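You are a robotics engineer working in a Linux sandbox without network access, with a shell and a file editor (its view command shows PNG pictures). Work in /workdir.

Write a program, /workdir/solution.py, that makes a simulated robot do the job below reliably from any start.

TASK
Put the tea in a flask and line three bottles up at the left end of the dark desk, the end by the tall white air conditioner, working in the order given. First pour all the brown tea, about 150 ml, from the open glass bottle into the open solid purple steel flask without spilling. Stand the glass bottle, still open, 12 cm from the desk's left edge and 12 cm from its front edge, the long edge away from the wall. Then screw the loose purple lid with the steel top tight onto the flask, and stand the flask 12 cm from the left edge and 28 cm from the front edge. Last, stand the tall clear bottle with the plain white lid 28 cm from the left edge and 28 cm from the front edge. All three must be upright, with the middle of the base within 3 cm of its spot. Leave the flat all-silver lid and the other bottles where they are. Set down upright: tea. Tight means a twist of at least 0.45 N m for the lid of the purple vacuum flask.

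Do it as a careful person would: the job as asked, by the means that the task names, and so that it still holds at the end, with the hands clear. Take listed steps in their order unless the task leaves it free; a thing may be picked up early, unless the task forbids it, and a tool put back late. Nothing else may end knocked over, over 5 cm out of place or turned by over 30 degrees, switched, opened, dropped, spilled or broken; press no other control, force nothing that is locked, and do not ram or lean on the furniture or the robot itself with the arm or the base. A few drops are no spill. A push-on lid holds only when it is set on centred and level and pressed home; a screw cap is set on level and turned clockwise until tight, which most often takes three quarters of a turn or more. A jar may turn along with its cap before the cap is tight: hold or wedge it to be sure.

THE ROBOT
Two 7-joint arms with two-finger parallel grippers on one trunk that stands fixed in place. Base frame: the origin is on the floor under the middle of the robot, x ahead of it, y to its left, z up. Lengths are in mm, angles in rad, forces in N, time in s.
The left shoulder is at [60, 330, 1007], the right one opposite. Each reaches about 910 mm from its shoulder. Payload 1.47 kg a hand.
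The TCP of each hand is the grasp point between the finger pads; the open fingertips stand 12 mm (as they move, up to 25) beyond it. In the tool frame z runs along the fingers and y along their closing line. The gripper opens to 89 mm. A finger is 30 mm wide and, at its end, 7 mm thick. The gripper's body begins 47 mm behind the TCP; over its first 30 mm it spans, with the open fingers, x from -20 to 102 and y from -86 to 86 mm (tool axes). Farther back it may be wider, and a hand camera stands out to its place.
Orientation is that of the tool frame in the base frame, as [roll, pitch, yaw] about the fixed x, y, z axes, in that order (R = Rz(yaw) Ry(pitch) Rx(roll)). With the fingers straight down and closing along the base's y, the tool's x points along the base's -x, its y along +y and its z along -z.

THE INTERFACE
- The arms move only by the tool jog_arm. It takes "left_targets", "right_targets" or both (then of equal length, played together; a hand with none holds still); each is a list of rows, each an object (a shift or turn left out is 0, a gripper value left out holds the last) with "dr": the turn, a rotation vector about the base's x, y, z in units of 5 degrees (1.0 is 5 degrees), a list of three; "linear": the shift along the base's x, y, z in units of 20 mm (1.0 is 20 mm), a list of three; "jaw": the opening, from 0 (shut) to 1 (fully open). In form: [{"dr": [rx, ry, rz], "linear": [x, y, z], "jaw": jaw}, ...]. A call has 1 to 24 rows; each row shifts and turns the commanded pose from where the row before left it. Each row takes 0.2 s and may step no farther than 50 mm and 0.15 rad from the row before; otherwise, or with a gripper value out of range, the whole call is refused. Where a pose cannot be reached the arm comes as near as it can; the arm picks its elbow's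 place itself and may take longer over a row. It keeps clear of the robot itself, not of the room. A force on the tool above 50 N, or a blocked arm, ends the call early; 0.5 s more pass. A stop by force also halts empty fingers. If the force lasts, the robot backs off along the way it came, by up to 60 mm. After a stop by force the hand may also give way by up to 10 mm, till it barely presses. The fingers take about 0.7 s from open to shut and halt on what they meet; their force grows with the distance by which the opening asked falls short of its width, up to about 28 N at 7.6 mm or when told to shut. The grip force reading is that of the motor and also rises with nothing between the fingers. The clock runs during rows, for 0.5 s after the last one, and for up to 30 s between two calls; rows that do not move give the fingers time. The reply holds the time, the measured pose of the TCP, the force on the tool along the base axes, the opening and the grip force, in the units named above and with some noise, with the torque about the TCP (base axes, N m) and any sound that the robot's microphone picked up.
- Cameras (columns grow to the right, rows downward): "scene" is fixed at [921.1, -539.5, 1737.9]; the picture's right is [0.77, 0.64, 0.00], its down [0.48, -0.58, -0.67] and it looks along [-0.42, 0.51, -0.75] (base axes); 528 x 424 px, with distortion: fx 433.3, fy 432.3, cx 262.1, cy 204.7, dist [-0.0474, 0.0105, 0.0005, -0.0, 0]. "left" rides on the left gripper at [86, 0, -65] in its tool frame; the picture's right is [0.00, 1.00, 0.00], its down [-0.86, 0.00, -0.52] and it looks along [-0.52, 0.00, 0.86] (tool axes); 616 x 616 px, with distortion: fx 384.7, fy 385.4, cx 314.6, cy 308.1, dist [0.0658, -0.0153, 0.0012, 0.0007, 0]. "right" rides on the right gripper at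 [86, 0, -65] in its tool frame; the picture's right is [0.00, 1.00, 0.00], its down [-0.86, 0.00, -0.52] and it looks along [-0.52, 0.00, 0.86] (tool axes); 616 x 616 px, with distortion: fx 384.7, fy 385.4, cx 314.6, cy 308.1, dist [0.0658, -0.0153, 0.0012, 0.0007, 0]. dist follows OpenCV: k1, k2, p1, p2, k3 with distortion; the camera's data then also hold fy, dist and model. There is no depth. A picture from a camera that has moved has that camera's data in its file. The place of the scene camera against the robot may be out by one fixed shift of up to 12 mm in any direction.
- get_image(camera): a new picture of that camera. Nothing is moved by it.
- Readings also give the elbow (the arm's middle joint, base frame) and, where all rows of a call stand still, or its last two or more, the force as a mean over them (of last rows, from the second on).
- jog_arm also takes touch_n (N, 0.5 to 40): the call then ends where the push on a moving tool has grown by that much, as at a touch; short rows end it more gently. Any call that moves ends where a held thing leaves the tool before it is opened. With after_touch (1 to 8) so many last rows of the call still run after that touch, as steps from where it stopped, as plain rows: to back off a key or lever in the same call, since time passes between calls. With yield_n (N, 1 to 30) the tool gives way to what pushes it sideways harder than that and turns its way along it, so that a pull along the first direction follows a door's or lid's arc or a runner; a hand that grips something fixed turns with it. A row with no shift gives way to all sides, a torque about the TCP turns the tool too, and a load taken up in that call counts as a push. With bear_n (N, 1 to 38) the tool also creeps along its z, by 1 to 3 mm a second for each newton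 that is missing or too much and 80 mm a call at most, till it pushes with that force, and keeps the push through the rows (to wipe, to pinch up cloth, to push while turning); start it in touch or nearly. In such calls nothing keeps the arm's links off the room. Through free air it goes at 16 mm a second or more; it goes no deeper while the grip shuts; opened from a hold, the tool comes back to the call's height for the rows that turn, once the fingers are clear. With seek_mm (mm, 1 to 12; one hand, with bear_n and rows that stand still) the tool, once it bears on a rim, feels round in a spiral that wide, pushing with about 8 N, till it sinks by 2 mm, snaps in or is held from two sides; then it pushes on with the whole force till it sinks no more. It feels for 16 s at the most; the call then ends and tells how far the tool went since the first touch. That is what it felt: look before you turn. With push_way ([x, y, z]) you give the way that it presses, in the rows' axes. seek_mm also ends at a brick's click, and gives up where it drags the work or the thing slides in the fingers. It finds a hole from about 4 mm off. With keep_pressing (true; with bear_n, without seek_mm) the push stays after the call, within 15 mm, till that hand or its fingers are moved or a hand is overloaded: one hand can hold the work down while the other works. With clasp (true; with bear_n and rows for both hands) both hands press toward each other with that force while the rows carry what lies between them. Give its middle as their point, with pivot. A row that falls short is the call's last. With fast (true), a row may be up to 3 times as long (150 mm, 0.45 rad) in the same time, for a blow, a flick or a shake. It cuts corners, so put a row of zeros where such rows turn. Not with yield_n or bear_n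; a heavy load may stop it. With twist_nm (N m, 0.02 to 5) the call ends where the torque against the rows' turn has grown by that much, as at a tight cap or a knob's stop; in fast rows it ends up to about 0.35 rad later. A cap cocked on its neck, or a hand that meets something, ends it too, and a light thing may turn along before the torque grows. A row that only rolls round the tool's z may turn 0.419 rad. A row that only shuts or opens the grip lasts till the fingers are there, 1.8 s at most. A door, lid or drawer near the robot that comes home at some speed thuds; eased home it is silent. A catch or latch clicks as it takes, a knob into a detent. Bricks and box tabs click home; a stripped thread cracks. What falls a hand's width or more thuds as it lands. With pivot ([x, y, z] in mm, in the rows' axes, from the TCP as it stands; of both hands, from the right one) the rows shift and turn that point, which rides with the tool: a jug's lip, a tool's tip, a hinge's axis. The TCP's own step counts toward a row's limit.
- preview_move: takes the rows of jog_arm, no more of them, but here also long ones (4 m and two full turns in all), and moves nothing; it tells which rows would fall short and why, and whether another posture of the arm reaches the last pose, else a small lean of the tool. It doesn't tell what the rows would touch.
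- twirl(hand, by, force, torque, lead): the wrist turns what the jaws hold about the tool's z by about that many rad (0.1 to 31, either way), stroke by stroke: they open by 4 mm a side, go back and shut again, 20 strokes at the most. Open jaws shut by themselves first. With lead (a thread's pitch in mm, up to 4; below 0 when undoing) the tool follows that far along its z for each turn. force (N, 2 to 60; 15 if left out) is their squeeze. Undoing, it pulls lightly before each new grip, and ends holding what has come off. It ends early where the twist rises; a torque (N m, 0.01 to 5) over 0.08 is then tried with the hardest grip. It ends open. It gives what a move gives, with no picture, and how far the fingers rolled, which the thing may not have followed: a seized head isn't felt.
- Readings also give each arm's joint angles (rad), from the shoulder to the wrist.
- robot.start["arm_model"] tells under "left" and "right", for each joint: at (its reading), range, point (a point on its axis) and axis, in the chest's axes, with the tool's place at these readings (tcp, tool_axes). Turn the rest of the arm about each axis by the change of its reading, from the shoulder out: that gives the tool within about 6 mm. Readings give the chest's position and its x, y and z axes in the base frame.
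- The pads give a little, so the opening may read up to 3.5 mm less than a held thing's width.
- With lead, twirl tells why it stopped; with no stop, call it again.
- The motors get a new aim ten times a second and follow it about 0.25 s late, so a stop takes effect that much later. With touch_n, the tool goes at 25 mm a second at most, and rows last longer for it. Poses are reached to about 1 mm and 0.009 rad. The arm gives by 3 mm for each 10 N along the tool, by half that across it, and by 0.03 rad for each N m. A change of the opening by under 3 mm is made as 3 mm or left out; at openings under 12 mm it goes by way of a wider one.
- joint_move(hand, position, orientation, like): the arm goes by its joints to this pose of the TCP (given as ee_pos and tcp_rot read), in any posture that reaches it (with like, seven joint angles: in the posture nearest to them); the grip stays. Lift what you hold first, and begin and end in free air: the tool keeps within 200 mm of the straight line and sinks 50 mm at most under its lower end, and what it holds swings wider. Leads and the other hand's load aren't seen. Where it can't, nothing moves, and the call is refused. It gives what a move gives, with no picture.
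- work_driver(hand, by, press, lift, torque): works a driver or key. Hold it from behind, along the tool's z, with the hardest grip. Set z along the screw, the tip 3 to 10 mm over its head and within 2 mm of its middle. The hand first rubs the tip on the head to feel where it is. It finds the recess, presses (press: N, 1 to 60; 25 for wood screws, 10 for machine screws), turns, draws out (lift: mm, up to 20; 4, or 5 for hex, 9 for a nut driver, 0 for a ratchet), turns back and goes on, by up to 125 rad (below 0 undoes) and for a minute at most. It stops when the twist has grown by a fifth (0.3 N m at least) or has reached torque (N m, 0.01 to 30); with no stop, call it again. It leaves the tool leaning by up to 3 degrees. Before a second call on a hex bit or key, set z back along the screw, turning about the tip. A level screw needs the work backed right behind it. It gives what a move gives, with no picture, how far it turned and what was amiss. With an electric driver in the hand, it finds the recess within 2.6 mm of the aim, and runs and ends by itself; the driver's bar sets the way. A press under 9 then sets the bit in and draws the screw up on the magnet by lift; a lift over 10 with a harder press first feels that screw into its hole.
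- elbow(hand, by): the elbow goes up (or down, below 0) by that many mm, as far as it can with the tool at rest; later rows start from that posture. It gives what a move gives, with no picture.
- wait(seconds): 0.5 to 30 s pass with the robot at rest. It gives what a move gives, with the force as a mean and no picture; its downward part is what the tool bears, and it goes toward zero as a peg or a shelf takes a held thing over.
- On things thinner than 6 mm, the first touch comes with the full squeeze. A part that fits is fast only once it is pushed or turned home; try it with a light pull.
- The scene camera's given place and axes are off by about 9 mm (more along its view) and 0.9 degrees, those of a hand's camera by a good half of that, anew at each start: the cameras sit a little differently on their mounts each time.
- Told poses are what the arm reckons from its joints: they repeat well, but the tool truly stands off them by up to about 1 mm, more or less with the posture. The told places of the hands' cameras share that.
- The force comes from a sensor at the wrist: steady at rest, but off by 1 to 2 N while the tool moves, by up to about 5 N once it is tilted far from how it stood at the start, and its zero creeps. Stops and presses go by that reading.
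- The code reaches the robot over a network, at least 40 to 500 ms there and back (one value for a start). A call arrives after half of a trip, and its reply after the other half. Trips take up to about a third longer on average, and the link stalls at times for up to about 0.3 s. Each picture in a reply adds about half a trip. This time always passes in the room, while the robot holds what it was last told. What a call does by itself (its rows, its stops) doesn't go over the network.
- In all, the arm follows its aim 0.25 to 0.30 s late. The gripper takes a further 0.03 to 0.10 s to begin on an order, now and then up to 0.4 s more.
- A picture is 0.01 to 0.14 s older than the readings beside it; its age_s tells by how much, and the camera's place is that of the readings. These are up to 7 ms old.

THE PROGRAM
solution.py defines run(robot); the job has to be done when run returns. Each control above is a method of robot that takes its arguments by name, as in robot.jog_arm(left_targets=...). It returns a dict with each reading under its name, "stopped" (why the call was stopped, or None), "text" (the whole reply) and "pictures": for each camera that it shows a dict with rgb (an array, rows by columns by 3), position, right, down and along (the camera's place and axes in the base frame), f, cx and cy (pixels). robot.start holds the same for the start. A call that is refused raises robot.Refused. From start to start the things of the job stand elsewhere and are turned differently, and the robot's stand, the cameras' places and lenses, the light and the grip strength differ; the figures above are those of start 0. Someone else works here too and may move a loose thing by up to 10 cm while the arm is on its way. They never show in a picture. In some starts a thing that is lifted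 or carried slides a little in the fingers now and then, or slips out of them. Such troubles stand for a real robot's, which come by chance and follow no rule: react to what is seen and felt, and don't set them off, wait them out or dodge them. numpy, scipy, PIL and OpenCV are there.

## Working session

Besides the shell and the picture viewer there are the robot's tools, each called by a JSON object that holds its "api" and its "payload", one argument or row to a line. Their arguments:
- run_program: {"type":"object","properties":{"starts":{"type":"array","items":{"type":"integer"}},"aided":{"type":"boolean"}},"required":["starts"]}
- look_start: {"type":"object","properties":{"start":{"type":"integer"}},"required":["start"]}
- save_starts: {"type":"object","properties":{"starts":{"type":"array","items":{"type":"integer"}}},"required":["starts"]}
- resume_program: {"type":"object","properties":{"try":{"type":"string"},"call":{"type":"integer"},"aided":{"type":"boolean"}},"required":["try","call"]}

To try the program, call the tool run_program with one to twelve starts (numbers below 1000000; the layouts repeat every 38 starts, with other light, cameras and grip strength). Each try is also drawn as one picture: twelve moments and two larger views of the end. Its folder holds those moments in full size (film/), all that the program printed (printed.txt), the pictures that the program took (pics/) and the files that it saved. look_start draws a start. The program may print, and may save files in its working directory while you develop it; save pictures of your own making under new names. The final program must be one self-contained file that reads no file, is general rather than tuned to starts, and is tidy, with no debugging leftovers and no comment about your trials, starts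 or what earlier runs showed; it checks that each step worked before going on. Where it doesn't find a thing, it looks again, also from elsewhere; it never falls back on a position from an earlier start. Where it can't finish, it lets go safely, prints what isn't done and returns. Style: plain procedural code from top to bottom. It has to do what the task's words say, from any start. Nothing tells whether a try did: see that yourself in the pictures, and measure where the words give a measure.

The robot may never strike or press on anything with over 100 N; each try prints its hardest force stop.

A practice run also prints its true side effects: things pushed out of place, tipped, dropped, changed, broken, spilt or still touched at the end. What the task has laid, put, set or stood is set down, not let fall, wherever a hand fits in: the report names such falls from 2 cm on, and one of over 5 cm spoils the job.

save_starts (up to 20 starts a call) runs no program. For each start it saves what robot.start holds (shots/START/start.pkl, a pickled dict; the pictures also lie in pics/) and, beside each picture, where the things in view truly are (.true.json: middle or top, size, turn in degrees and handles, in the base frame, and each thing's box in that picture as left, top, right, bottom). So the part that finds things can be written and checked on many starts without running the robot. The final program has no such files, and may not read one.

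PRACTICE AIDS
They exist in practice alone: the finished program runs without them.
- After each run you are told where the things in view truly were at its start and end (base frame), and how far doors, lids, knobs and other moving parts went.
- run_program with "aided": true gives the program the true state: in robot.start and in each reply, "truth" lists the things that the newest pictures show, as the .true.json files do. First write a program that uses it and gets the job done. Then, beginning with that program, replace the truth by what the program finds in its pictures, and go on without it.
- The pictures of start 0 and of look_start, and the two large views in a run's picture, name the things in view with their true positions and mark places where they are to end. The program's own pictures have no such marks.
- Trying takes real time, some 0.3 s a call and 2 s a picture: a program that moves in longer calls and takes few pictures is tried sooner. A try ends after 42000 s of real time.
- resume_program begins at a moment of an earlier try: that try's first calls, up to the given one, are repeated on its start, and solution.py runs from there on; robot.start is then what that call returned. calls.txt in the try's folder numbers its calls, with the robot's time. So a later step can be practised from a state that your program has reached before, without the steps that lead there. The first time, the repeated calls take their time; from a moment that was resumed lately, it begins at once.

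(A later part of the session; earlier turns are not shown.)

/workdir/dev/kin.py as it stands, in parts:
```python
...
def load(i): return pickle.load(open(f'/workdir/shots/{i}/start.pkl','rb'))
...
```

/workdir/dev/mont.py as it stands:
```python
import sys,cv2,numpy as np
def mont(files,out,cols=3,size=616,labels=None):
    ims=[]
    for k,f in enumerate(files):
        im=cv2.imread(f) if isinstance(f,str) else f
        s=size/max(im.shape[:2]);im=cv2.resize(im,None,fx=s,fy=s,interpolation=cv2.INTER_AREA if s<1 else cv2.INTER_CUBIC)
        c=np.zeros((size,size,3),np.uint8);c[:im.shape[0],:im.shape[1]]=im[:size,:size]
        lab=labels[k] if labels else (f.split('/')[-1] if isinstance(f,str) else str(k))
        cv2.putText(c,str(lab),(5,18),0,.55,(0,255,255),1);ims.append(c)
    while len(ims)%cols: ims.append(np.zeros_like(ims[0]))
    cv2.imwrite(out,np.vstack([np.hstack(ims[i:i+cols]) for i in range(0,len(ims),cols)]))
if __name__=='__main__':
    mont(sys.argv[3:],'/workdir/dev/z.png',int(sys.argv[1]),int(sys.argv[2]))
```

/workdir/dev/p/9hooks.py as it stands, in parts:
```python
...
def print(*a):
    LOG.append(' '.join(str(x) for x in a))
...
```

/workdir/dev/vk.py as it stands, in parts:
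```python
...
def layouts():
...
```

```bash
cd /workdir; f() { sed 's/q \[[^]]*\]//' | cut -c1-230; }; echo "--- 2"; grep -n "~" runs/010_start2/log.txt | f | head -40; tail -n 18 runs/010_start2/log.txt | head -9 | f; echo "--- 1"; grep -B12 -A14 FREE runs/010_start1/log.txt | f
```

```text
--- 2
34:      ~ jar [ 607. -324.  971.] tilt 0 yaw 20.0  in r [-9.3  0.8 13.8] 
41:      ~ jar [ 559. -221. 1025.] tilt 0 yaw 58.0  in r [-9.2  0.2 13.4] 
44:      ~ jar [ 558. -193. 1092.] tilt 68 yaw 27.0  in r [-9.7 -0.5 12.5] 
46:      ~ jar [ 559. -187. 1112.] tilt 82 yaw 9.0  in r [-9.7  0.1 12.2] 
49:      ~ jar [ 558. -180. 1132.] tilt 96 yaw -11.0  in r [-10.4   0.5  13. ] 
52:      ~ jar [ 559. -169. 1149.] tilt 110 yaw -28.0  in r [-9.9 -0.2 13.1] 
55:      ~ jar [ 559. -154. 1163.] tilt 124 yaw -40.0  in r [-9.4 -0.5 12.9] 
58:      ~ jar [ 558. -220. 1024.] tilt 1 yaw 55.0  in r [-10.2   0.2  13.2] 
66:      ~ jar [ 523.  -46. 1195.] tilt 1 yaw 66.0  in r [-10.2   0.4  13.6] 
68:      ~ jar [ 464.  230. 1124.] tilt 1 yaw 84.0  in r [-9.8  0.1 12.7] 
70:      ~ jar [465. 230. 995.] tilt 1 yaw 84.0  in r [-10.    0.1  13.4] 
72:      ~ jar [465. 230. 957.] tilt 1 yaw 84.0  in r [-9.6  0.4 13.2] 
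91:      ~ lid [ 420. -130.  909.] tilt 0 yaw -90.0  in l [0.2 0.2 6.9] 
95:      ~ lid [396. -94. 893.] tilt 0 yaw -74.0  in l [ 16.9   1.9 107. ] 
102:         ~~~~^^^^^^^^
105:    ~~~~~~~~~~~^^
97 close_flask>pick>pause l t199 [420.1, -129.7, 915.5]  F [0.1, 0.0, -0.6] w 68.7
   plan left close_flask [-0.78] 0.5s
99 close_flask>move l t202 [385.1, -81.3, 1000.0]  F [-0.3, 0.1, 0.2] w 0.0 stopped in row 8 (left hand): the held thing left the tool
      ~ lid [396. -94. 893.] tilt 0 yaw -74.0  in l [ 16.9   1.9 107. ] 
   plan right pick None 0.6s
   plan right pick None 0.6s
   plan right pick None 0.6s
CRASH Traceback (most recent call last):
  File "solution.py", line 615, in run
--- 1
      ~ lid [ 522.   24. 1092.] tilt 0 yaw -78.0  in l [ 7.4  0.7 -4. ] 
163 stand>pick>pause l t369 [522.0, 26.8, 1084.0]  F [-0.4, -0.1, -4.1] w 68.0
   plan left carry [-0.6] 0.2s
164 stand>carry>move l t374 [669.9, 181.0, 1096.7]  F [-2.0, -1.4, 2.6] w 68.8
      ~ flask [667. 173. 979.] tilt 5 yaw -94.0  in l [-76.3   7.3  89.7] 
      ~ lid [ 672.  179. 1079.] tilt 5 yaw -41.0  in l [-9.6  0.3 15.2] 
165 carry>lower>move l t375 [669.8, 181.3, 1096.8]  F [-1.1, -1.4, -0.7] w 68.8 stopped in row 4 (left hand): TOUCH
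166 stand>let_go>set_jaw l t376 [670.6, 181.8, 1096.6]  F [-0.8, -0.7, -0.2] w 88.8
      ~ flask [664. 170. 978.] tilt 2 yaw -94.0  in l [-77.8  13.5  89.5] 
      ~ lid [ 665.  173. 1078.] tilt 2 yaw -41.0  in l [-12.1  10.4  14.2] 
167 stand>let_go>move l t380 [631.8, 208.2, 1148.5]  F [-0.7, -0.4, -0.3] w 88.8
      ~ flask [662. 166. 977.] tilt 0 yaw -95.0  
      ~ lid [ 662.  166. 1077.] tilt 0 yaw -42.0  in l [-11.   17.6  85.9] FREE
   plan left pick [-0.49 -0.43] 1.2s
169 stand>pick>swing_to l t382 [597.6, 201.1, 1205.4]  F [-0.7, 0.1, -0.3] w 88.8
170 pick>swing_to>move l t383 [597.3, 199.5, 1205.6]  F [-0.6, -0.3, 0.0] w 88.8
172 pick>approach>move l t385 [603.7, 196.1, 1193.2]  F [-0.7, -0.3, 0.0] w 88.8
174 pick>approach>move l t387 [611.8, 192.8, 1180.3]  F [-0.6, -0.2, -0.1] w 88.8
176 pick>approach>move l t388 [618.2, 189.1, 1166.7]  F [-0.7, 0.0, -0.5] w 88.8
178 pick>approach>move l t391 [618.2, 189.5, 1121.3]  F [-0.6, -0.2, 0.1] w 88.8
180 pick>approach>move l t393 [639.5, 178.0, 1094.6]  F [-0.3, -0.6, -0.8] w 88.8
182 pick>approach>move l t396 [658.7, 167.6, 1069.4]  F [-0.8, -0.2, 0.0] w 88.8
184 stand>pick>pause l t397 [659.0, 167.7, 1069.1]  F [-0.5, -0.4, -0.1] w 88.8
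185 stand>pick>set_jaw l t399 [659.0, 167.7, 1069.0]  F [-1.1, -0.1, -0.1] w 68.8
186 stand>pick>move l t401 [658.9, 168.3, 1084.4]  F [-0.7, -0.2, -4.2] w 68.8
      ~ flask [661. 167. 992.] tilt 0 yaw -95.0  in l [-59.5   0.5  70.7] 
      ~ lid [ 662.  167. 1092.] tilt 0 yaw -42.0  in l [ 7.5 -0.3 -3.5] 
```

```bash
cd /workdir; f() { sed 's/q \[[^]]*\]//' | cut -c1-260; }; for s in 1 4 5 6 7 10; do echo "--- $s"; grep -A7 "close_flask>lower" runs/010_start$s/log.txt | grep -v "let_go" | f; grep "rose to" runs/010_start$s/log.txt | f;  grep poured runs/010_start$s/log.txt; done
```

```text
--- 1
128 close_flask>lower>move l t237 [522.6, 26.2, 1092.0]  F [-0.3, -0.8, -0.2] w 68.8 stopped in row 20 (left hand): TOUCH
      ~ lid [ 523.   26. 1085.] tilt 0 yaw -80.0  in l [ 0.4 -0.1  7. ] 
129 close_flask l t255 [521.9, 21.6, 1092.1]  F [1.7, 3.7, 6.1] w 68.8 the left tool went since the first touch: [-1.1, -4.4, 0.3]
      ~ flask [523.  23. 978.] tilt 1 yaw -130.0  in l [ -1.6  -0.  114.1] in r [28.6 -0.2  3.2] 
      ~ lid [ 522.   21. 1085.] tilt 1 yaw -80.0  in l [0.3 0.5 7.1] 
131 close_flask l t285 [522.7, 23.3, 1089.2]  F [-0.3, -0.2, -0.2] w 84.8 T [0.02, -0.05, -0.01] [0.07, -0.04, -0.25] 6.004 fingers rolled: 6.004 strokes: 4
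      ~ flask [523.  25. 977.] tilt 0 yaw -130.0  in l [ -0.5  -1.3 112.2] in r [28.   0.1  3.8] 
      ~ lid [ 522.   24. 1081.] tilt 0 yaw -64.0  in l [-0.9 -0.4  8.2] 
133 close_flask l t327 [522.3, 24.8, 1085.3]  F [-0.3, 0.0, -0.1] w 84.5 T [0.0, -0.06, -0.01] [0.1, -0.05, -0.28] 0.349 fingers rolled: 0.349 strokes: 2 stopped: the twist at the wrist rose to the torque asked for
poured 1.5000000000000004
--- 4
128 close_flask>lower>move l t229 [473.8, -40.8, 1092.2]  F [0.4, 0.2, 0.5] w 68.8 stopped in row 20 (left hand): TOUCH
      ~ lid [ 474.  -40. 1085.] tilt 0 yaw -94.0  in l [-0.6 -0.6  7.2] 
129 close_flask l t247 [473.2, -45.0, 1092.4]  F [2.9, 6.0, 7.9] w 68.8 the left tool went since the first touch: [-0.8, -4.1, 0.2]
      ~ flask [474. -42. 978.] tilt 1 yaw 3.0  in l [ -3.2  -0.1 114.4] in r [28.6 -0.5  5.2] 
      ~ lid [ 473.  -45. 1085.] tilt 1 yaw -93.0  in l [-0.2  0.3  7.4] 
131 close_flask l t276 [474.3, -42.0, 1089.6]  F [0.4, -0.1, 0.2] w 85.2 T [0.02, 0.05, 0.0] [0.15, 0.3, 0.66] 6.004 fingers rolled: 6.004 strokes: 4
      ~ flask [474. -40. 977.] tilt 0 yaw 4.0  in l [ -1.9  -1.9 112.6] in r [28.  -0.9  4.2] 
      ~ lid [ 474.  -40. 1081.] tilt 0 yaw -76.0  in l [-1.5 -1.5  8.6] 
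133 close_flask l t318 [474.1, -40.2, 1087.0]  F [0.4, -0.1, -0.1] w 85.2 T [0.03, 0.06, 0.0] [0.12, 0.17, 0.72] 0.349 fingers rolled: 0.349 strokes: 2 stopped: the twist at the wrist rose to the torque asked for
poured 1.0
--- 5
151 close_flask>lower>move l t273 [472.2, -40.0, 1096.4]  F [-0.1, -0.5, -0.3] w 68.0 stopped in row 18 (left hand): TOUCH
      ~ lid [ 472.  -40. 1085.] tilt 0 yaw -73.0  in l [-0.3  0.2 11.4] 
152 close_flask l t290 [471.5, -44.6, 1096.5]  F [3.2, 3.1, 6.0] w 68.0 the left tool went since the first touch: [-0.6, -4.5, 0.2]
      ~ flask [471. -42. 978.] tilt 1 yaw 163.0  in l [ -3.9   0.7 118.5] in r [28.7 -1.1  1.7] 
      ~ lid [ 472.  -45. 1085.] tilt 1 yaw -73.0  in l [ 0.5  0.1 11.5] 
154 close_flask l t319 [471.2, -42.1, 1093.4]  F [0.1, -0.4, -0.4] w 84.0 T [0.06, 0.02, 0.0] [0.0, 0.0, 0.08] 6.004 fingers rolled: 6.004 strokes: 4
      ~ lid [ 472.  -42. 1081.] tilt 1 yaw -56.0  in l [ 0.5 -0.6 12.4] 
155 close_flask l t340 [471.7, -39.5, 1091.0]  F [0.6, 0.0, -0.3] w 84.0 T [0.02, 0.11, -0.02] [0.07, 0.03, 0.12] 6.004 fingers rolled: 6.004 strokes: 3
156 close_flask l t362 [472.6, -39.1, 1091.0]  F [0.3, -0.3, 0.0] w 84.0 T [0.04, 0.06, -0.01] [0.0, 0.03, 0.14] 0.349 fingers rolled: 0.349 strokes: 2 stopped: the twist at the wrist rose to the torque asked for
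poured 1.8000000000000003
--- 6
128 close_flask>lower>move l t220 [474.5, -39.4, 1092.5]  F [0.9, -0.4, -0.2] w 68.4 stopped in row 20 (left hand): TOUCH
      ~ lid [ 474.  -39. 1085.] tilt 0 yaw -82.0  in l [-0.7 -0.2  7.5] 
129 close_flask l t237 [480.0, -40.9, 1092.5]  F [-6.2, 0.4, 7.6] w 68.4 the left tool went since the first touch: [5.6, -1.4, 0.2]
      ~ flask [476. -41. 978.] tilt 2 yaw -78.0  in l [ -3.5   0.7 114.5] in r [28.5  0.3  3.5] 
      ~ lid [ 479.  -41. 1086.] tilt 2 yaw -82.0  in l [-0.8  0.5  6.5] 
131 close_flask l t256 [472.6, -40.6, 1090.1]  F [0.3, 0.1, -0.1] w 84.5 T [-0.01, 0.05, 0.0] [0.48, -0.03, 0.07] 6.004 fingers rolled: 6.004 strokes: 3
      ~ flask [474. -40. 977.] tilt 0 yaw -77.0  in l [ -1.    2.5 113.1] in r [28.   0.9  3.5] 
      ~ lid [ 474.  -40. 1081.] tilt 0 yaw -64.0  in l [-1.2  1.   9.1] 
133 close_flask l t307 [474.4, -37.9, 1089.1]  F [0.1, -0.1, 0.0] w 84.5 T [0.02, 0.01, 0.0] [0.44, 0.03, 0.06] 0.175 fingers rolled: 0.175 strokes: 2 stopped: the twist at the wrist rose to the torque asked for
poured 1.0
--- 7
128 close_flask>lower>move l t250 [473.2, -41.0, 1092.0]  F [-1.0, 0.1, 0.0] w 68.8 stopped in row 19 (left hand): TOUCH
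      ~ lid [ 473.  -41. 1085.] tilt 0 yaw -95.0  in l [-0.1  0.2  7. ] 
129 close_flask l t268 [472.5, -45.6, 1092.1]  F [2.3, 3.1, 6.5] w 68.8 the left tool went since the first touch: [-0.4, -4.2, 0.3]
      ~ flask [473. -44. 978.] tilt 1 yaw 40.0  in l [ -2.1   0.5 114.1] in r [26.5 -0.4  1.5] 
      ~ lid [ 473.  -45. 1085.] tilt 1 yaw -95.0  in l [-0.3 -0.6  7.1] 
131 close_flask l t298 [472.7, -43.1, 1089.2]  F [-0.4, -0.4, 0.0] w 85.2 T [0.05, -0.07, -0.01] [-0.44, 0.04, -0.16] 6.004 fingers rolled: 6.004 strokes: 4
      ~ flask [473. -42. 977.] tilt 0 yaw 39.0  in l [ -0.7  -0.3 112.2] in r [25.9  0.3  1.6] 
      ~ lid [ 472.  -42. 1081.] tilt 0 yaw -78.0  in l [-1.3 -0.3  8.2] in r [128.5  -0.5 -15.7] 
133 close_flask l t342 [473.2, -42.0, 1086.6]  F [-0.4, -0.5, 0.1] w 85.2 T [0.05, -0.05, 0.0] [-0.51, 0.06, -0.14] 0.332 fingers rolled: 0.332 strokes: 2 stopped: the twist at the wrist rose to the torque asked for
poured 1.6999999999999997
--- 10
128 close_flask>lower>move l t222 [474.2, -41.0, 1092.8]  F [-0.7, 0.8, 0.8] w 68.4 stopped in row 19 (left hand): TOUCH
      ~ lid [ 474.  -41. 1085.] tilt 0 yaw -107.0  in l [-0.1  0.2  7.8] 
129 close_flask l t239 [473.1, -45.0, 1092.8]  F [3.0, 5.4, 6.6] w 68.4 the left tool went since the first touch: [-0.9, -4.0, 0.1]
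      ~ flask [474. -43. 978.] tilt 1 yaw 32.0  in l [ -2.2   0.5 114.8] in r [28.   0.8  4.7] 
      ~ lid [ 473.  -45. 1085.] tilt 1 yaw -108.0  in l [-0.1  0.2  7.8] 
131 close_flask l t268 [473.3, -42.0, 1090.5]  F [-0.2, 0.3, 0.2] w 84.7 T [-0.04, -0.02, 0.01] [-0.1, 0.18, -0.19] 6.004 fingers rolled: 6.004 strokes: 4
      ~ flask [474. -41. 977.] tilt 0 yaw 33.0  in l [ -0.6  -2.1 113.5] in r [27.5  0.6  4.1] 
      ~ lid [ 474.  -41. 1081.] tilt 0 yaw -91.0  in l [-0.3 -1.3  9.5] 
133 close_flask l t311 [473.8, -41.0, 1087.5]  F [0.2, 0.0, -0.1] w 84.5 T [0.0, 0.03, 0.01] [-0.08, 0.19, -0.24] 0.175 fingers rolled: 0.175 strokes: 2 stopped: the twist at the wrist rose to the torque asked for
poured 1.3000000000000003
```

```bash
cd /workdir; f() { sed 's/q \[[^]]*\]//' | cut -c1-200; }; for s in 5 7; do echo "--- $s"; grep "plan\|~\|stopped" runs/010_start$s/log.txt | grep -v "park\|look_from" | f | awk '{k=$1 $2} k!=p || $1!="~" {print} {p=k}' | head -42; done; echo --- 8; grep -v "~" runs/010_start8/log.txt | sed -n 22,62p | cut -c1-130 | grep -v pause
```

```text
--- 5
   plan right pick [-0.39 -0.1   0.46] 12.0s
   plan right pick [-0.38 -0.21  0.33] 6.1s
      ~ jar [ 596. -363.  972.] tilt 0 yaw -28.0  in r [-8.4 -1.  13.1] 
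   plan right way_of_pouring [-0.19  0.42] 0.9s
      ~ jar [ 538. -303. 1026.] tilt 0 yaw -18.0  in r [-8.3 -0.4 13.1] 
   plan right carry [0.39] 0.6s
      ~ jar [ 511. -127. 1197.] tilt 0 yaw -5.0  in r [-8.6 -0.8 13.8] 
95 carry>lower>move r t174 [456.2, 177.2, 970.8]  F [0.6, 0.2, -2.4] w 76.5 stopped in row 24 (right hand): TOUCH
      ~ jar [464. 181. 956.] tilt 1 yaw 20.0  in r [-10.3  -0.5  13.7] 
   plan left pick [-1.05 -0.87] 2.9s
      ~ lid [ 420. -180.  909.] tilt 0 yaw -90.0  in l [-0.2  0.1  6.2] 
   plan left close_flask [-0.82] 0.5s
      ~ lid [ 499.   13. 1129.] tilt 1 yaw -77.0  in l [-0.   0.5  5.7] 
   plan right pick [1.22 1.48] 2.0s
      ~ flask [ 558. -179.  977.] tilt 0 yaw 148.0  in r [28.3 -1.7  3.9] 
   plan right carry [1.48] 0.2s
      ~ flask [472. -40. 997.] tilt 0 yaw 163.0  in r [28.7 -0.8  2.9] 
144 carry>lower>move r t262 [472.2, -47.7, 949.8]  F [0.8, 0.0, -3.5] w 66.6 stopped in row 13 (right hand): TOUCH
      ~ flask [472. -40. 977.] tilt 0 yaw 163.0  in r [28.1 -1.   2.9] 
      ~ lid [ 430.    4. 1134.] tilt 1 yaw -77.0  in l [-0.1 -0.4  5.6] 
151 close_flask>lower>move l t273 [472.2, -40.0, 1096.4]  F [-0.1, -0.5, -0.3] w 68.0 stopped in row 18 (left hand): TOUCH
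      ~ lid [ 472.  -40. 1085.] tilt 0 yaw -73.0  in l [-0.3  0.2 11.4] 
      ~ flask [471. -42. 978.] tilt 1 yaw 163.0  in l [ -3.9   0.7 118.5] in r [28.7 -1.1  1.7] 
      ~ lid [ 472.  -45. 1085.] tilt 1 yaw -73.0  in l [ 0.5  0.1 11.5] 
156 close_flask l t362 [472.6, -39.1, 1091.0]  F [0.3, -0.3, 0.0] w 84.0 T [0.04, 0.06, -0.01] [0.0, 0.03, 0.14] 0.349 fingers rolled: 0.349 strokes: 2 stopped: the twist at the wrist rose to the torq
      ~ lid [ 472.  -41. 1077.] tilt 0 yaw -69.0  in l [ 0.8  1.6 14. ] in r [126.4  -0.9 -15.4] 
   plan left pick [-1.5  -0.83] 2.3s
      ~ flask [471. -41. 993.] tilt 0 yaw 162.0  in l [-57.6  -0.4  71.3] 
      ~ lid [ 471.  -41. 1092.] tilt 0 yaw -69.0  in l [ 7.9  0.4 -2.9] 
   plan left carry [-0.81] 0.3s
      ~ flask [ 624.  180. 1002.] tilt 1 yaw -159.0  in l [-57.6  -0.7  71.5] 
      ~ lid [ 623.  179. 1101.] tilt 1 yaw -30.0  in l [ 7.8  0.4 -2.9] 
188 carry>lower>move l t415 [620.5, 182.5, 1069.1]  F [0.8, -1.3, -2.3] w 68.7 stopped in row 16 (left hand): TOUCH
      ~ flask [623. 180. 977.] tilt 0 yaw -159.0  in l [-58.2   0.   71.5] 
      ~ lid [ 623.  179. 1077.] tilt 0 yaw -30.0  in l [ 8.4  0.6 -3.1] 
   plan right pick [0.88 1.13] 1.4s
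      ~ clear bottle [ 749. -149.  990.] tilt 0 yaw -89.0  in r [ 9.  -1.7  7.4] 
   plan right carry [1.14] 0.3s
      ~ clear bottle [ 622.   21. 1001.] tilt 0 yaw -74.0  in r [ 9.6 -1.7  6.7] 
215 carry>lower>move r t461 [620.9, 13.6, 967.8]  F [0.8, 0.1, -2.8] w 77.5 stopped in row 16 (right hand): TOUCH
      ~ clear bottle [623.  22. 976.] tilt 0 yaw -74.0  in r [ 9.  -1.6  7.6] 
--- 7
   plan right pick [0.06 0.29 0.94] 6.9s
      ~ jar [ 610. -288.  970.] tilt 0 yaw -27.0  in r [-10.6  -0.5  13.5] 
   plan right way_of_pouring [0.1  1.36] 1.0s
      ~ jar [ 560. -253. 1023.] tilt 0 yaw -25.0  in r [-10.8   0.5  13.4] 
   plan right carry [1.4] 0.5s
      ~ jar [ 528.  -75. 1183.] tilt 2 yaw 8.0  in r [-20.6   0.2  19.9] 
72 carry>lower>move r t141 [462.6, 221.7, 986.6]  F [-1.2, -2.2, 2.5] w 76.0 stopped in row 16 (right hand): TOUCH
      ~ jar [464. 232. 957.] tilt 1 yaw 55.0  in r [-23.3  -0.2  21. ] 
   plan left pick [-0.91 -1.  ] 2.9s
      ~ lid [ 420. -130.  908.] tilt 0 yaw -90.0  in l [-0.3  0.4  7.7] 
   plan left close_flask [-1.] 0.4s
      ~ lid [ 506.   28. 1129.] tilt 1 yaw -95.0  in l [-0.4 -0.7  7.1] 
   plan right pick [1.24 1.48] 1.5s
      ~ flask [ 547. -128.  992.] tilt 0 yaw 30.0  in r [27.7 -0.3  3.6] 
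   plan right carry [1.5] 0.2s
      ~ flask [473. -40. 996.] tilt 1 yaw 45.0  in r [27.2  0.1  3.1] 
121 carry>lower>move r t238 [472.1, -47.9, 952.1]  F [-0.6, -1.9, 0.2] w 68.0 stopped in row 12 (right hand): TOUCH
      ~ flask [473. -41. 977.] tilt 0 yaw 41.0  in r [25.7  0.4  2.8] 
      ~ lid [ 440.   10. 1132.] tilt 1 yaw -95.0  in l [ 0.  -0.   6.9] 
128 close_flask>lower>move l t250 [473.2, -41.0, 1092.0]  F [-1.0, 0.1, 0.0] w 68.8 stopped in row 19 (left hand): TOUCH
      ~ lid [ 473.  -41. 1085.] tilt 0 yaw -95.0  in l [-0.1  0.2  7. ] 
      ~ flask [473. -44. 978.] tilt 1 yaw 40.0  in l [ -2.1   0.5 114.1] in r [26.5 -0.4  1.5] 
      ~ lid [ 473.  -45. 1085.] tilt 1 yaw -95.0  in l [-0.3 -0.6  7.1] 
      ~ flask [473. -42. 977.] tilt 0 yaw 39.0  in l [ -0.7  -0.3 112.2] in r [25.9  0.3  1.6] 
      ~ lid [ 472.  -42. 1081.] tilt 0 yaw -78.0  in l [-1.3 -0.3  8.2] in r [128.5  -0.5 -15.7] 
133 close_flask l t342 [473.2, -42.0, 1086.6]  F [-0.4, -0.5, 0.1] w 85.2 T [0.05, -0.05, 0.0] [-0.51, 0.06, -0.14] 0.332 fingers rolled: 0.332 strokes: 2 stopped: the twist at the wrist rose to the t
   plan left pick [-1.49 -0.74] 1.7s
   plan left pick [-1.47 -0.74] 2.2s
      ~ flask [472. -44. 992.] tilt 0 yaw 35.0  in l [-58.2   0.4  71.9] 
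      ~ lid [ 473.  -44. 1092.] tilt 0 yaw -93.0  in l [ 7.9 -0.6 -3.1] 
   plan left carry [-0.77] 0.3s
      ~ flask [ 624.  229. 1002.] tilt 0 yaw 75.0  in l [-57.4   0.4  71.8] 
      ~ lid [ 624.  230. 1102.] tilt 0 yaw -53.0  in l [ 8.3 -0.2 -3.6] 
188 carry>lower>move l t438 [621.6, 232.6, 1069.2]  F [0.3, -0.4, -2.5] w 68.4 stopped in row 16 (left hand): TOUCH
      ~ flask [624. 229. 977.] tilt 0 yaw 75.0  in l [-58.1   0.9  71.8] 
      ~ lid [ 624.  230. 1077.] tilt 0 yaw -53.0  in l [ 7.8  0.2 -3.5] 
   plan right pick [-0.23 -0.06] 1.3s
      ~ clear bottle [ 751. -101.  991.] tilt 0 yaw -90.0  in r [10.   0.6  7.4] 
   plan right carry [0.07] 0.3s
      ~ clear bottle [ 623.   70. 1002.] tilt 0 yaw -73.0  in r [9.9 0.2 6.5] 
215 carry>lower>move r t492 [616.1, 69.9, 967.0]  F [-1.8, 0.6, -1.8] w 76.0 stopped in row 17 (right hand): TOUCH
      ~ clear bottle [624.  70. 976.] tilt 0 yaw -73.0  in r [9.7 0.4 6.9] 
--- 8
   plan right pick [0.66 0.42 1.51] 11.0s
20 serve_tea>pick>swing_to r t48 [490.5, -245.2, 1204.9] q [0.6, -0.6, -0.4, 2.2, 0.1, 0.8, -0.5] F [-0.2, -0.4, -0.3] w 88.8
21 pick>swing_to>move r t50 [490.6, -245.1, 1204.9] q [0.6, -0.6, -0.4, 2.2, 0.1, 0.8, -0.5] F [-0.2, -0.4, -0.4] w 88.8
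23 pick>approach>move r t53 [491.6, -244.3, 1155.8] q [0.6, -0.7, -0.5, 2.4, 0.2, 0.6, -0.6] F [-0.6, -0.6, -0.3] w 88.8
25 pick>approach>move r t57 [493.7, -242.9, 1099.4] q [0.8, -0.8, -0.6, 2.7, 0.3, 0.2, -0.8] F [-0.4, -0.5, -0.4] w 88.8
27 pick>approach>move r t61 [495.0, -241.3, 1042.4] q [1.1, -0.9, -1.0, 2.8, 0.3, -0.1, -1.0] F [-0.4, -0.5, -0.7] w 88.8
29 pick>approach>move r t64 [495.1, -241.6, 997.3] q [1.2, -1.0, -1.2, 2.9, 0.2, -0.3, -1.1] F [-0.3, -0.6, -0.4] w 88.8
31 pick>approach>move r t67 [520.7, -222.1, 983.2] q [1.4, -0.9, -1.3, 2.8, 0.2, -0.4, -1.1] F [-0.4, -0.6, -0.4] w 88.8
33 pick>approach>move r t70 [545.8, -202.2, 971.0] q [1.7, -0.9, -1.4, 2.7, 0.2, -0.5, -1.1] F [-0.5, -0.8, -0.6] w 88.8
36 serve_tea>pick>set_jaw r t74 [545.6, -202.0, 969.9] q [1.7, -0.9, -1.4, 2.7, 0.2, -0.5, -1.1] F [0.0, -1.4, -0.3] w 77.2
37 serve_tea>pick>move r t75 [545.8, -201.9, 985.6] q [1.6, -0.9, -1.4, 2.7, 0.2, -0.4, -1.1] F [-0.6, -0.1, -5.1] w 77.2
   plan left look_from [-1.49] 0.4s
39 pour>look_from>swing_to l t80 [499.1, 158.0, 1205.1] q [-0.2, -0.2, 0.0, 2.0, 1.2, 1.6, -1.8] F [-0.2, 0.1, -0.3] w 88.8
40 look_from>swing_to>move l t81 [499.8, 158.7, 1204.9] q [-0.2, -0.2, 0.0, 2.0, 1.2, 1.6, -1.8] F [-0.1, 0.1, 0.1] w 88.8
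   plan right way_of_pouring [0.43 1.42] 1.3s
42 serve_tea>pour>move r t84 [562.8, -199.2, 1038.2] q [1.6, -0.6, -1.2, 2.7, 0.5, -0.6, -0.9] F [-0.3, -0.9, -5.0] w 77.2
46 serve_tea>pour>move r t90 [547.3, -160.9, 1097.7] q [1.4, -0.1, -0.7, 2.6, 0.8, -1.0, -1.7] F [-0.5, -0.4, -4.9] w 77.2
49 serve_tea>pour>move r t94 [543.7, -156.3, 1113.3] q [1.4, -0.0, -0.7, 2.6, 0.8, -1.1, -1.8] F [-0.6, -0.7, -4.9] w 77.2
53 serve_tea>pour>move r t101 [541.4, -148.9, 1131.0] q [1.4, 0.1, -0.7, 2.5, 0.7, -1.2, -2.0] F [-0.4, -0.4, -3.7] w 77.2
57 serve_tea>pour>move r t107 [536.3, -139.6, 1143.6] q [1.4, 0.1, -0.7, 2.5, 0.7, -1.2, -2.2] F [-0.7, -0.5, -3.6] w 77.2
61 serve_tea>pour>move r t113 [530.8, -126.8, 1155.0] q [1.5, 0.2, -0.8, 2.5, 0.6, -1.3, -2.3] F [-0.6, -0.1, -3.6] w 77.2
64 serve_tea>pour>move r t121 [563.8, -199.2, 1038.4] q [1.6, -0.6, -1.2, 2.7, 0.5, -0.6, -0.9] F [-0.3, -0.7, -3.6] w 77.2
poured 1.4
   plan left park [-0.4   1.32] 0.8s
67 pour>park>swing_to l t126 [340.0, 530.3, 1305.2] q [-0.7, -0.3, -0.1, 1.3, 0.2, 2.0, -1.1] F [0.0, 0.0, 0.2] w 88.8
68 park>swing_to>move l t127 [340.6, 530.0, 1304.6] q [-0.7, -0.3, -0.1, 1.3, 0.2, 2.0, -1.1] F [0.1, 0.1, 0.1] w 88.8
   plan right carry None 0.0s
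CRASH Traceback (most recent call last):
  File "solution.py", line 615, in run
    try: _run(Spy(r))
  File "solution.py", line 551, in run
    serve_tea()
  File "solution.py", line 489, in serve_tea
```

```bash
cd /workdir; f() { sed 's/q \[[^]]*\]//' | cut -c1-200; }; echo --- 5;  sed -n '/plan right pick/,+16p' runs/010_start5/log.txt | head -17 | f; echo --- 7; grep -A16 -m2 "plan left pick" runs/010_start7/log.txt | tail -n 17 | f; grep -B6 -A2 "^72 " runs/010_start7/log.txt | f
```

```text
--- 5
   plan right pick [-0.39 -0.1   0.46] 12.0s
20 serve_tea>pick>swing_to r t47 [522.5, -335.5, 1205.3]  F [0.1, 0.2, 0.3] w 88.7
21 pick>swing_to>move r t48 [522.4, -335.6, 1204.8]  F [0.1, -0.1, 0.0] w 88.7
23 pick>approach>move r t51 [524.9, -336.2, 1156.5]  F [0.0, -0.1, 0.0] w 88.7
25 pick>approach>move r t54 [526.1, -337.0, 1098.7]  F [0.2, 0.1, 0.1] w 88.7
27 pick>approach>move r t57 [527.6, -336.8, 1043.2]  F [0.1, -0.3, 0.2] w 88.7
29 pick>approach>move r t60 [528.0, -337.8, 996.7]  F [0.0, -0.1, -0.1] w 88.7
31 pick>approach>move r t62 [557.9, -350.2, 983.0]  F [0.2, -0.2, -0.1] w 88.7
33 pick>approach>move r t65 [588.2, -362.0, 970.4]  F [0.1, 0.0, -0.3] w 88.7
35 serve_tea>pick>pause r t66 [588.1, -361.7, 970.3]  F [0.0, -0.1, -0.2] w 88.7
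36 serve_tea>pick>set_jaw r t68 [587.9, -362.2, 970.2]  F [-0.2, 0.3, 0.0] w 77.5
37 serve_tea>pick>move r t70 [587.9, -361.9, 986.1]  F [-0.6, -2.0, 0.6] w 77.2
38 serve_tea>pick>pause r t72 [587.9, -361.8, 986.1]  F [-0.4, -2.3, 0.7] w 77.2
39 pick>let_go>set_jaw r t73 [587.8, -361.6, 986.2]  F [0.2, 0.0, -0.1] w 88.7
40 pick>let_go>move r t77 [527.5, -337.7, 1012.9]  F [0.5, 0.1, 0.1] w 88.7
41 pick>let_go>move r t80 [523.4, -333.7, 1205.2]  F [-0.3, -0.3, 0.1] w 88.7
   plan right pick [-0.38 -0.21  0.33] 6.1s
--- 7
   plan left pick [-1.49 -0.74] 1.7s
145 stand>pick>swing_to l t369 [467.5, 30.0, 1204.5]  F [-0.1, -0.1, 0.0] w 88.8
146 pick>swing_to>move l t370 [467.5, 31.5, 1206.1]  F [-0.2, -0.2, 0.1] w 88.8
148 pick>approach>move l t373 [467.9, 24.9, 1193.5]  F [-0.1, 0.0, 0.1] w 88.8
150 pick>approach>move l t376 [468.1, 16.0, 1180.4]  F [-0.4, -0.2, -0.4] w 88.8
152 pick>approach>move l t378 [468.4, 6.0, 1166.7]  F [0.0, 0.0, -0.1] w 88.8
154 pick>approach>move l t381 [469.3, 7.3, 1121.3]  F [0.0, -0.3, 0.1] w 88.8
156 pick>approach>move l t383 [471.4, -15.7, 1095.1]  F [0.3, 0.0, 0.0] w 88.8
158 pick>approach>move l t386 [471.9, -39.0, 1068.5]  F [-0.1, -0.1, -0.1] w 88.8
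160 stand>pick>pause l t388 [472.2, -38.7, 1068.9]  F [0.2, 0.0, 0.0] w 88.8
161 stand>pick>set_jaw l t390 [472.1, -38.6, 1069.0]  F [-0.1, 0.3, 0.2] w 68.4
162 stand>pick>move l t393 [472.7, -39.7, 1083.9]  F [0.0, 0.0, 0.2] w 68.8
163 stand>pick>pause l t394 [472.7, -39.7, 1083.8]  F [-0.1, -0.2, 0.2] w 68.8
164 pick>let_go>set_jaw l t397 [472.3, -39.1, 1083.2]  F [0.0, -0.2, 0.2] w 88.8
165 pick>let_go>move l t400 [468.4, 6.8, 1136.2]  F [-0.1, -0.4, -0.3] w 88.8
166 pick>let_go>move l t402 [465.7, 31.1, 1205.6]  F [-0.3, -0.3, 0.0] w 88.8
   plan left pick [-1.47 -0.74] 2.2s
69 stand>carry>move r t128 [519.3, -80.4, 1209.7]  F [-2.5, -0.3, -2.5] w 76.0
      ~ jar [ 528.  -75. 1183.] tilt 2 yaw 8.0  in r [-20.6   0.2  19.9] 
70 stand>carry>move r t134 [462.9, 221.3, 1167.4]  F [-1.2, -1.6, -0.8] w 76.0
      ~ jar [ 465.  232. 1137.] tilt 2 yaw 55.0  in r [-23.7   0.4  21.9] 
71 stand>carry>move r t137 [462.7, 221.9, 1009.6]  F [-1.1, -1.2, -0.4] w 76.0
      ~ jar [464. 232. 980.] tilt 2 yaw 55.0  in r [-23.2  -0.2  21. ] 
72 carry>lower>move r t141 [462.6, 221.7, 986.6]  F [-1.2, -2.2, 2.5] w 76.0 stopped in row 16 (right hand): TOUCH
      ~ jar [464. 232. 957.] tilt 1 yaw 55.0  in r [-23.3  -0.2  21. ] 
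73 stand>let_go>set_jaw r t143 [462.6, 221.9, 986.9]  F [-1.0, -1.8, 2.5] w 88.4
```

```bash
cd /workdir/dev; cat > ds.py <<'E'
import pickle,glob,cv2,numpy as np,vk,json
L=vk.layouts()
NAMES={'yellow glass tea bottle':'jar','purple vacuum flask':'flask','lid of the purple vacuum flask':'lid','clear bottle with the white lid':'clear bottle','green water bottle':'green bottle'}
def run(name):
    SH=pickle.load(open(f'/workdir/runs/{name}/shots.pkl','rb'));i=int(name.split('start')[1])%38;l=L[i]
    last={n:np.r_[l[k],z] for n,k,z in (('jar','tea',956),('flask','flask',977),('lid','lid',893),('clear bottle','clear',976),('green bottle','green',981))}
    for s in SH:
        s['pic']['rgb']=cv2.imdecode(s['pic']['rgb'],1);s['seen']=set();s['run']=name
        for t in s['truth'] or []:
            if t['name'] in NAMES: last[NAMES[t['name']]]=np.array(t['centre']);s['seen'].add(NAMES[t['name']])
        s['true']=dict(last);s['corner']=l['corner']
    return SH
def start(i):
    s=pickle.load(open(f'/workdir/shots/{i}/start.pkl','rb'));l=L[i%38]
    s['true']={n:np.r_[l[k],875] for n,k in (('jar','tea'),('flask','flask'),('lid','lid'),('clear bottle','clear'),('green bottle','green'))};s['corner']=l['corner']
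    return s
def bgr(p): return cv2.cvtColor(p['rgb'],cv2.COLOR_RGB2BGR)
E
python3 - <<'E'
import ds
from mont import mont
A=ds.run('010_start4');B=ds.run('010_start6')
print([(k,s['cam'][0],s['tag'][-1][:5]) for k,s in enumerate(A)])
ims=[ds.bgr(ds.start(4)['pictures'][h]) for h in ('left','right')]+[ds.bgr(A[k]['pic']) for k in (0,1,2,3,4)]+[ds.bgr(B[k]['pic']) for k in (0,1,2,3,4)]
mont(ims,'z.png',4,450)
E
```

```text
[(0, 'l', 'flask'), (1, 'l', 'flask'), (2, 'l', 'flask'), (3, 'r', 'flask'), (4, 'r', 'flask'), (5, 'r', 'jar'), (6, 'r', 'jar'), (7, 'r', 'jar'), (8, 'r', 'jar'), (9, 'r', 'jar'), (10, 'r', 'jar'), (11, 'r', 'jar'), (12, 'l', 'flask'), (13, 'l', 'flask'), (14, 'r', 'jar'), (15, 'l', 'flask'), (16, 'r', 'jar'), (17, 'l', 'flask'), (18, 'r', 'jar'), (19, 'l', 'flask'), (20, 'r', 'jar'), (21, 'l', 'flask'), (22, 'r', 'jar'), (23, 'r', 'jar'), (24, 'r', 'jar'), (25, 'r', 'jar'), (26, 'l', 'lid'), (27, 'l', 'lid'), (28, 'l', 'lid'), (29, 'l', 'lid'), (30, 'l', 'lid'), (31, 'l', 'lid'), (32, 'l', 'lid'), (33, 'l', 'lid'), (34, 'r', 'flask'), (35, 'r', 'flask'), (36, 'r', 'flask'), (37, 'r', 'flask'), (38, 'r', 'flask'), (39, 'r', 'flask'), (40, 'r', 'flask'), (41, 'r', 'flask'), (42, 'l', 'flask'), (43, 'l', 'flask'), (44, 'l', 'lid'), (45, 'l', 'lid'), (46, 'l', 'lid'), (47, 'l', 'close'), (48, 'l', 'close'), (49, 'l', 'close'), (50, 'l', 'close'), (51, 'l', 'close'), (52, 'l', 'close'), (53, 'l', 'close'), (54, 'l', 'close'), (55, 'l', 'close'), (56, 'r', 'clear'), (57, 'r', 'clear'), (58, 'r', 'clear'), (59, 'r', 'clear'), (60, 'r', 'clear'), (61, 'r', 'clear'), (62, 'r', 'clear'), (63, 'r', 'clear')]
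```

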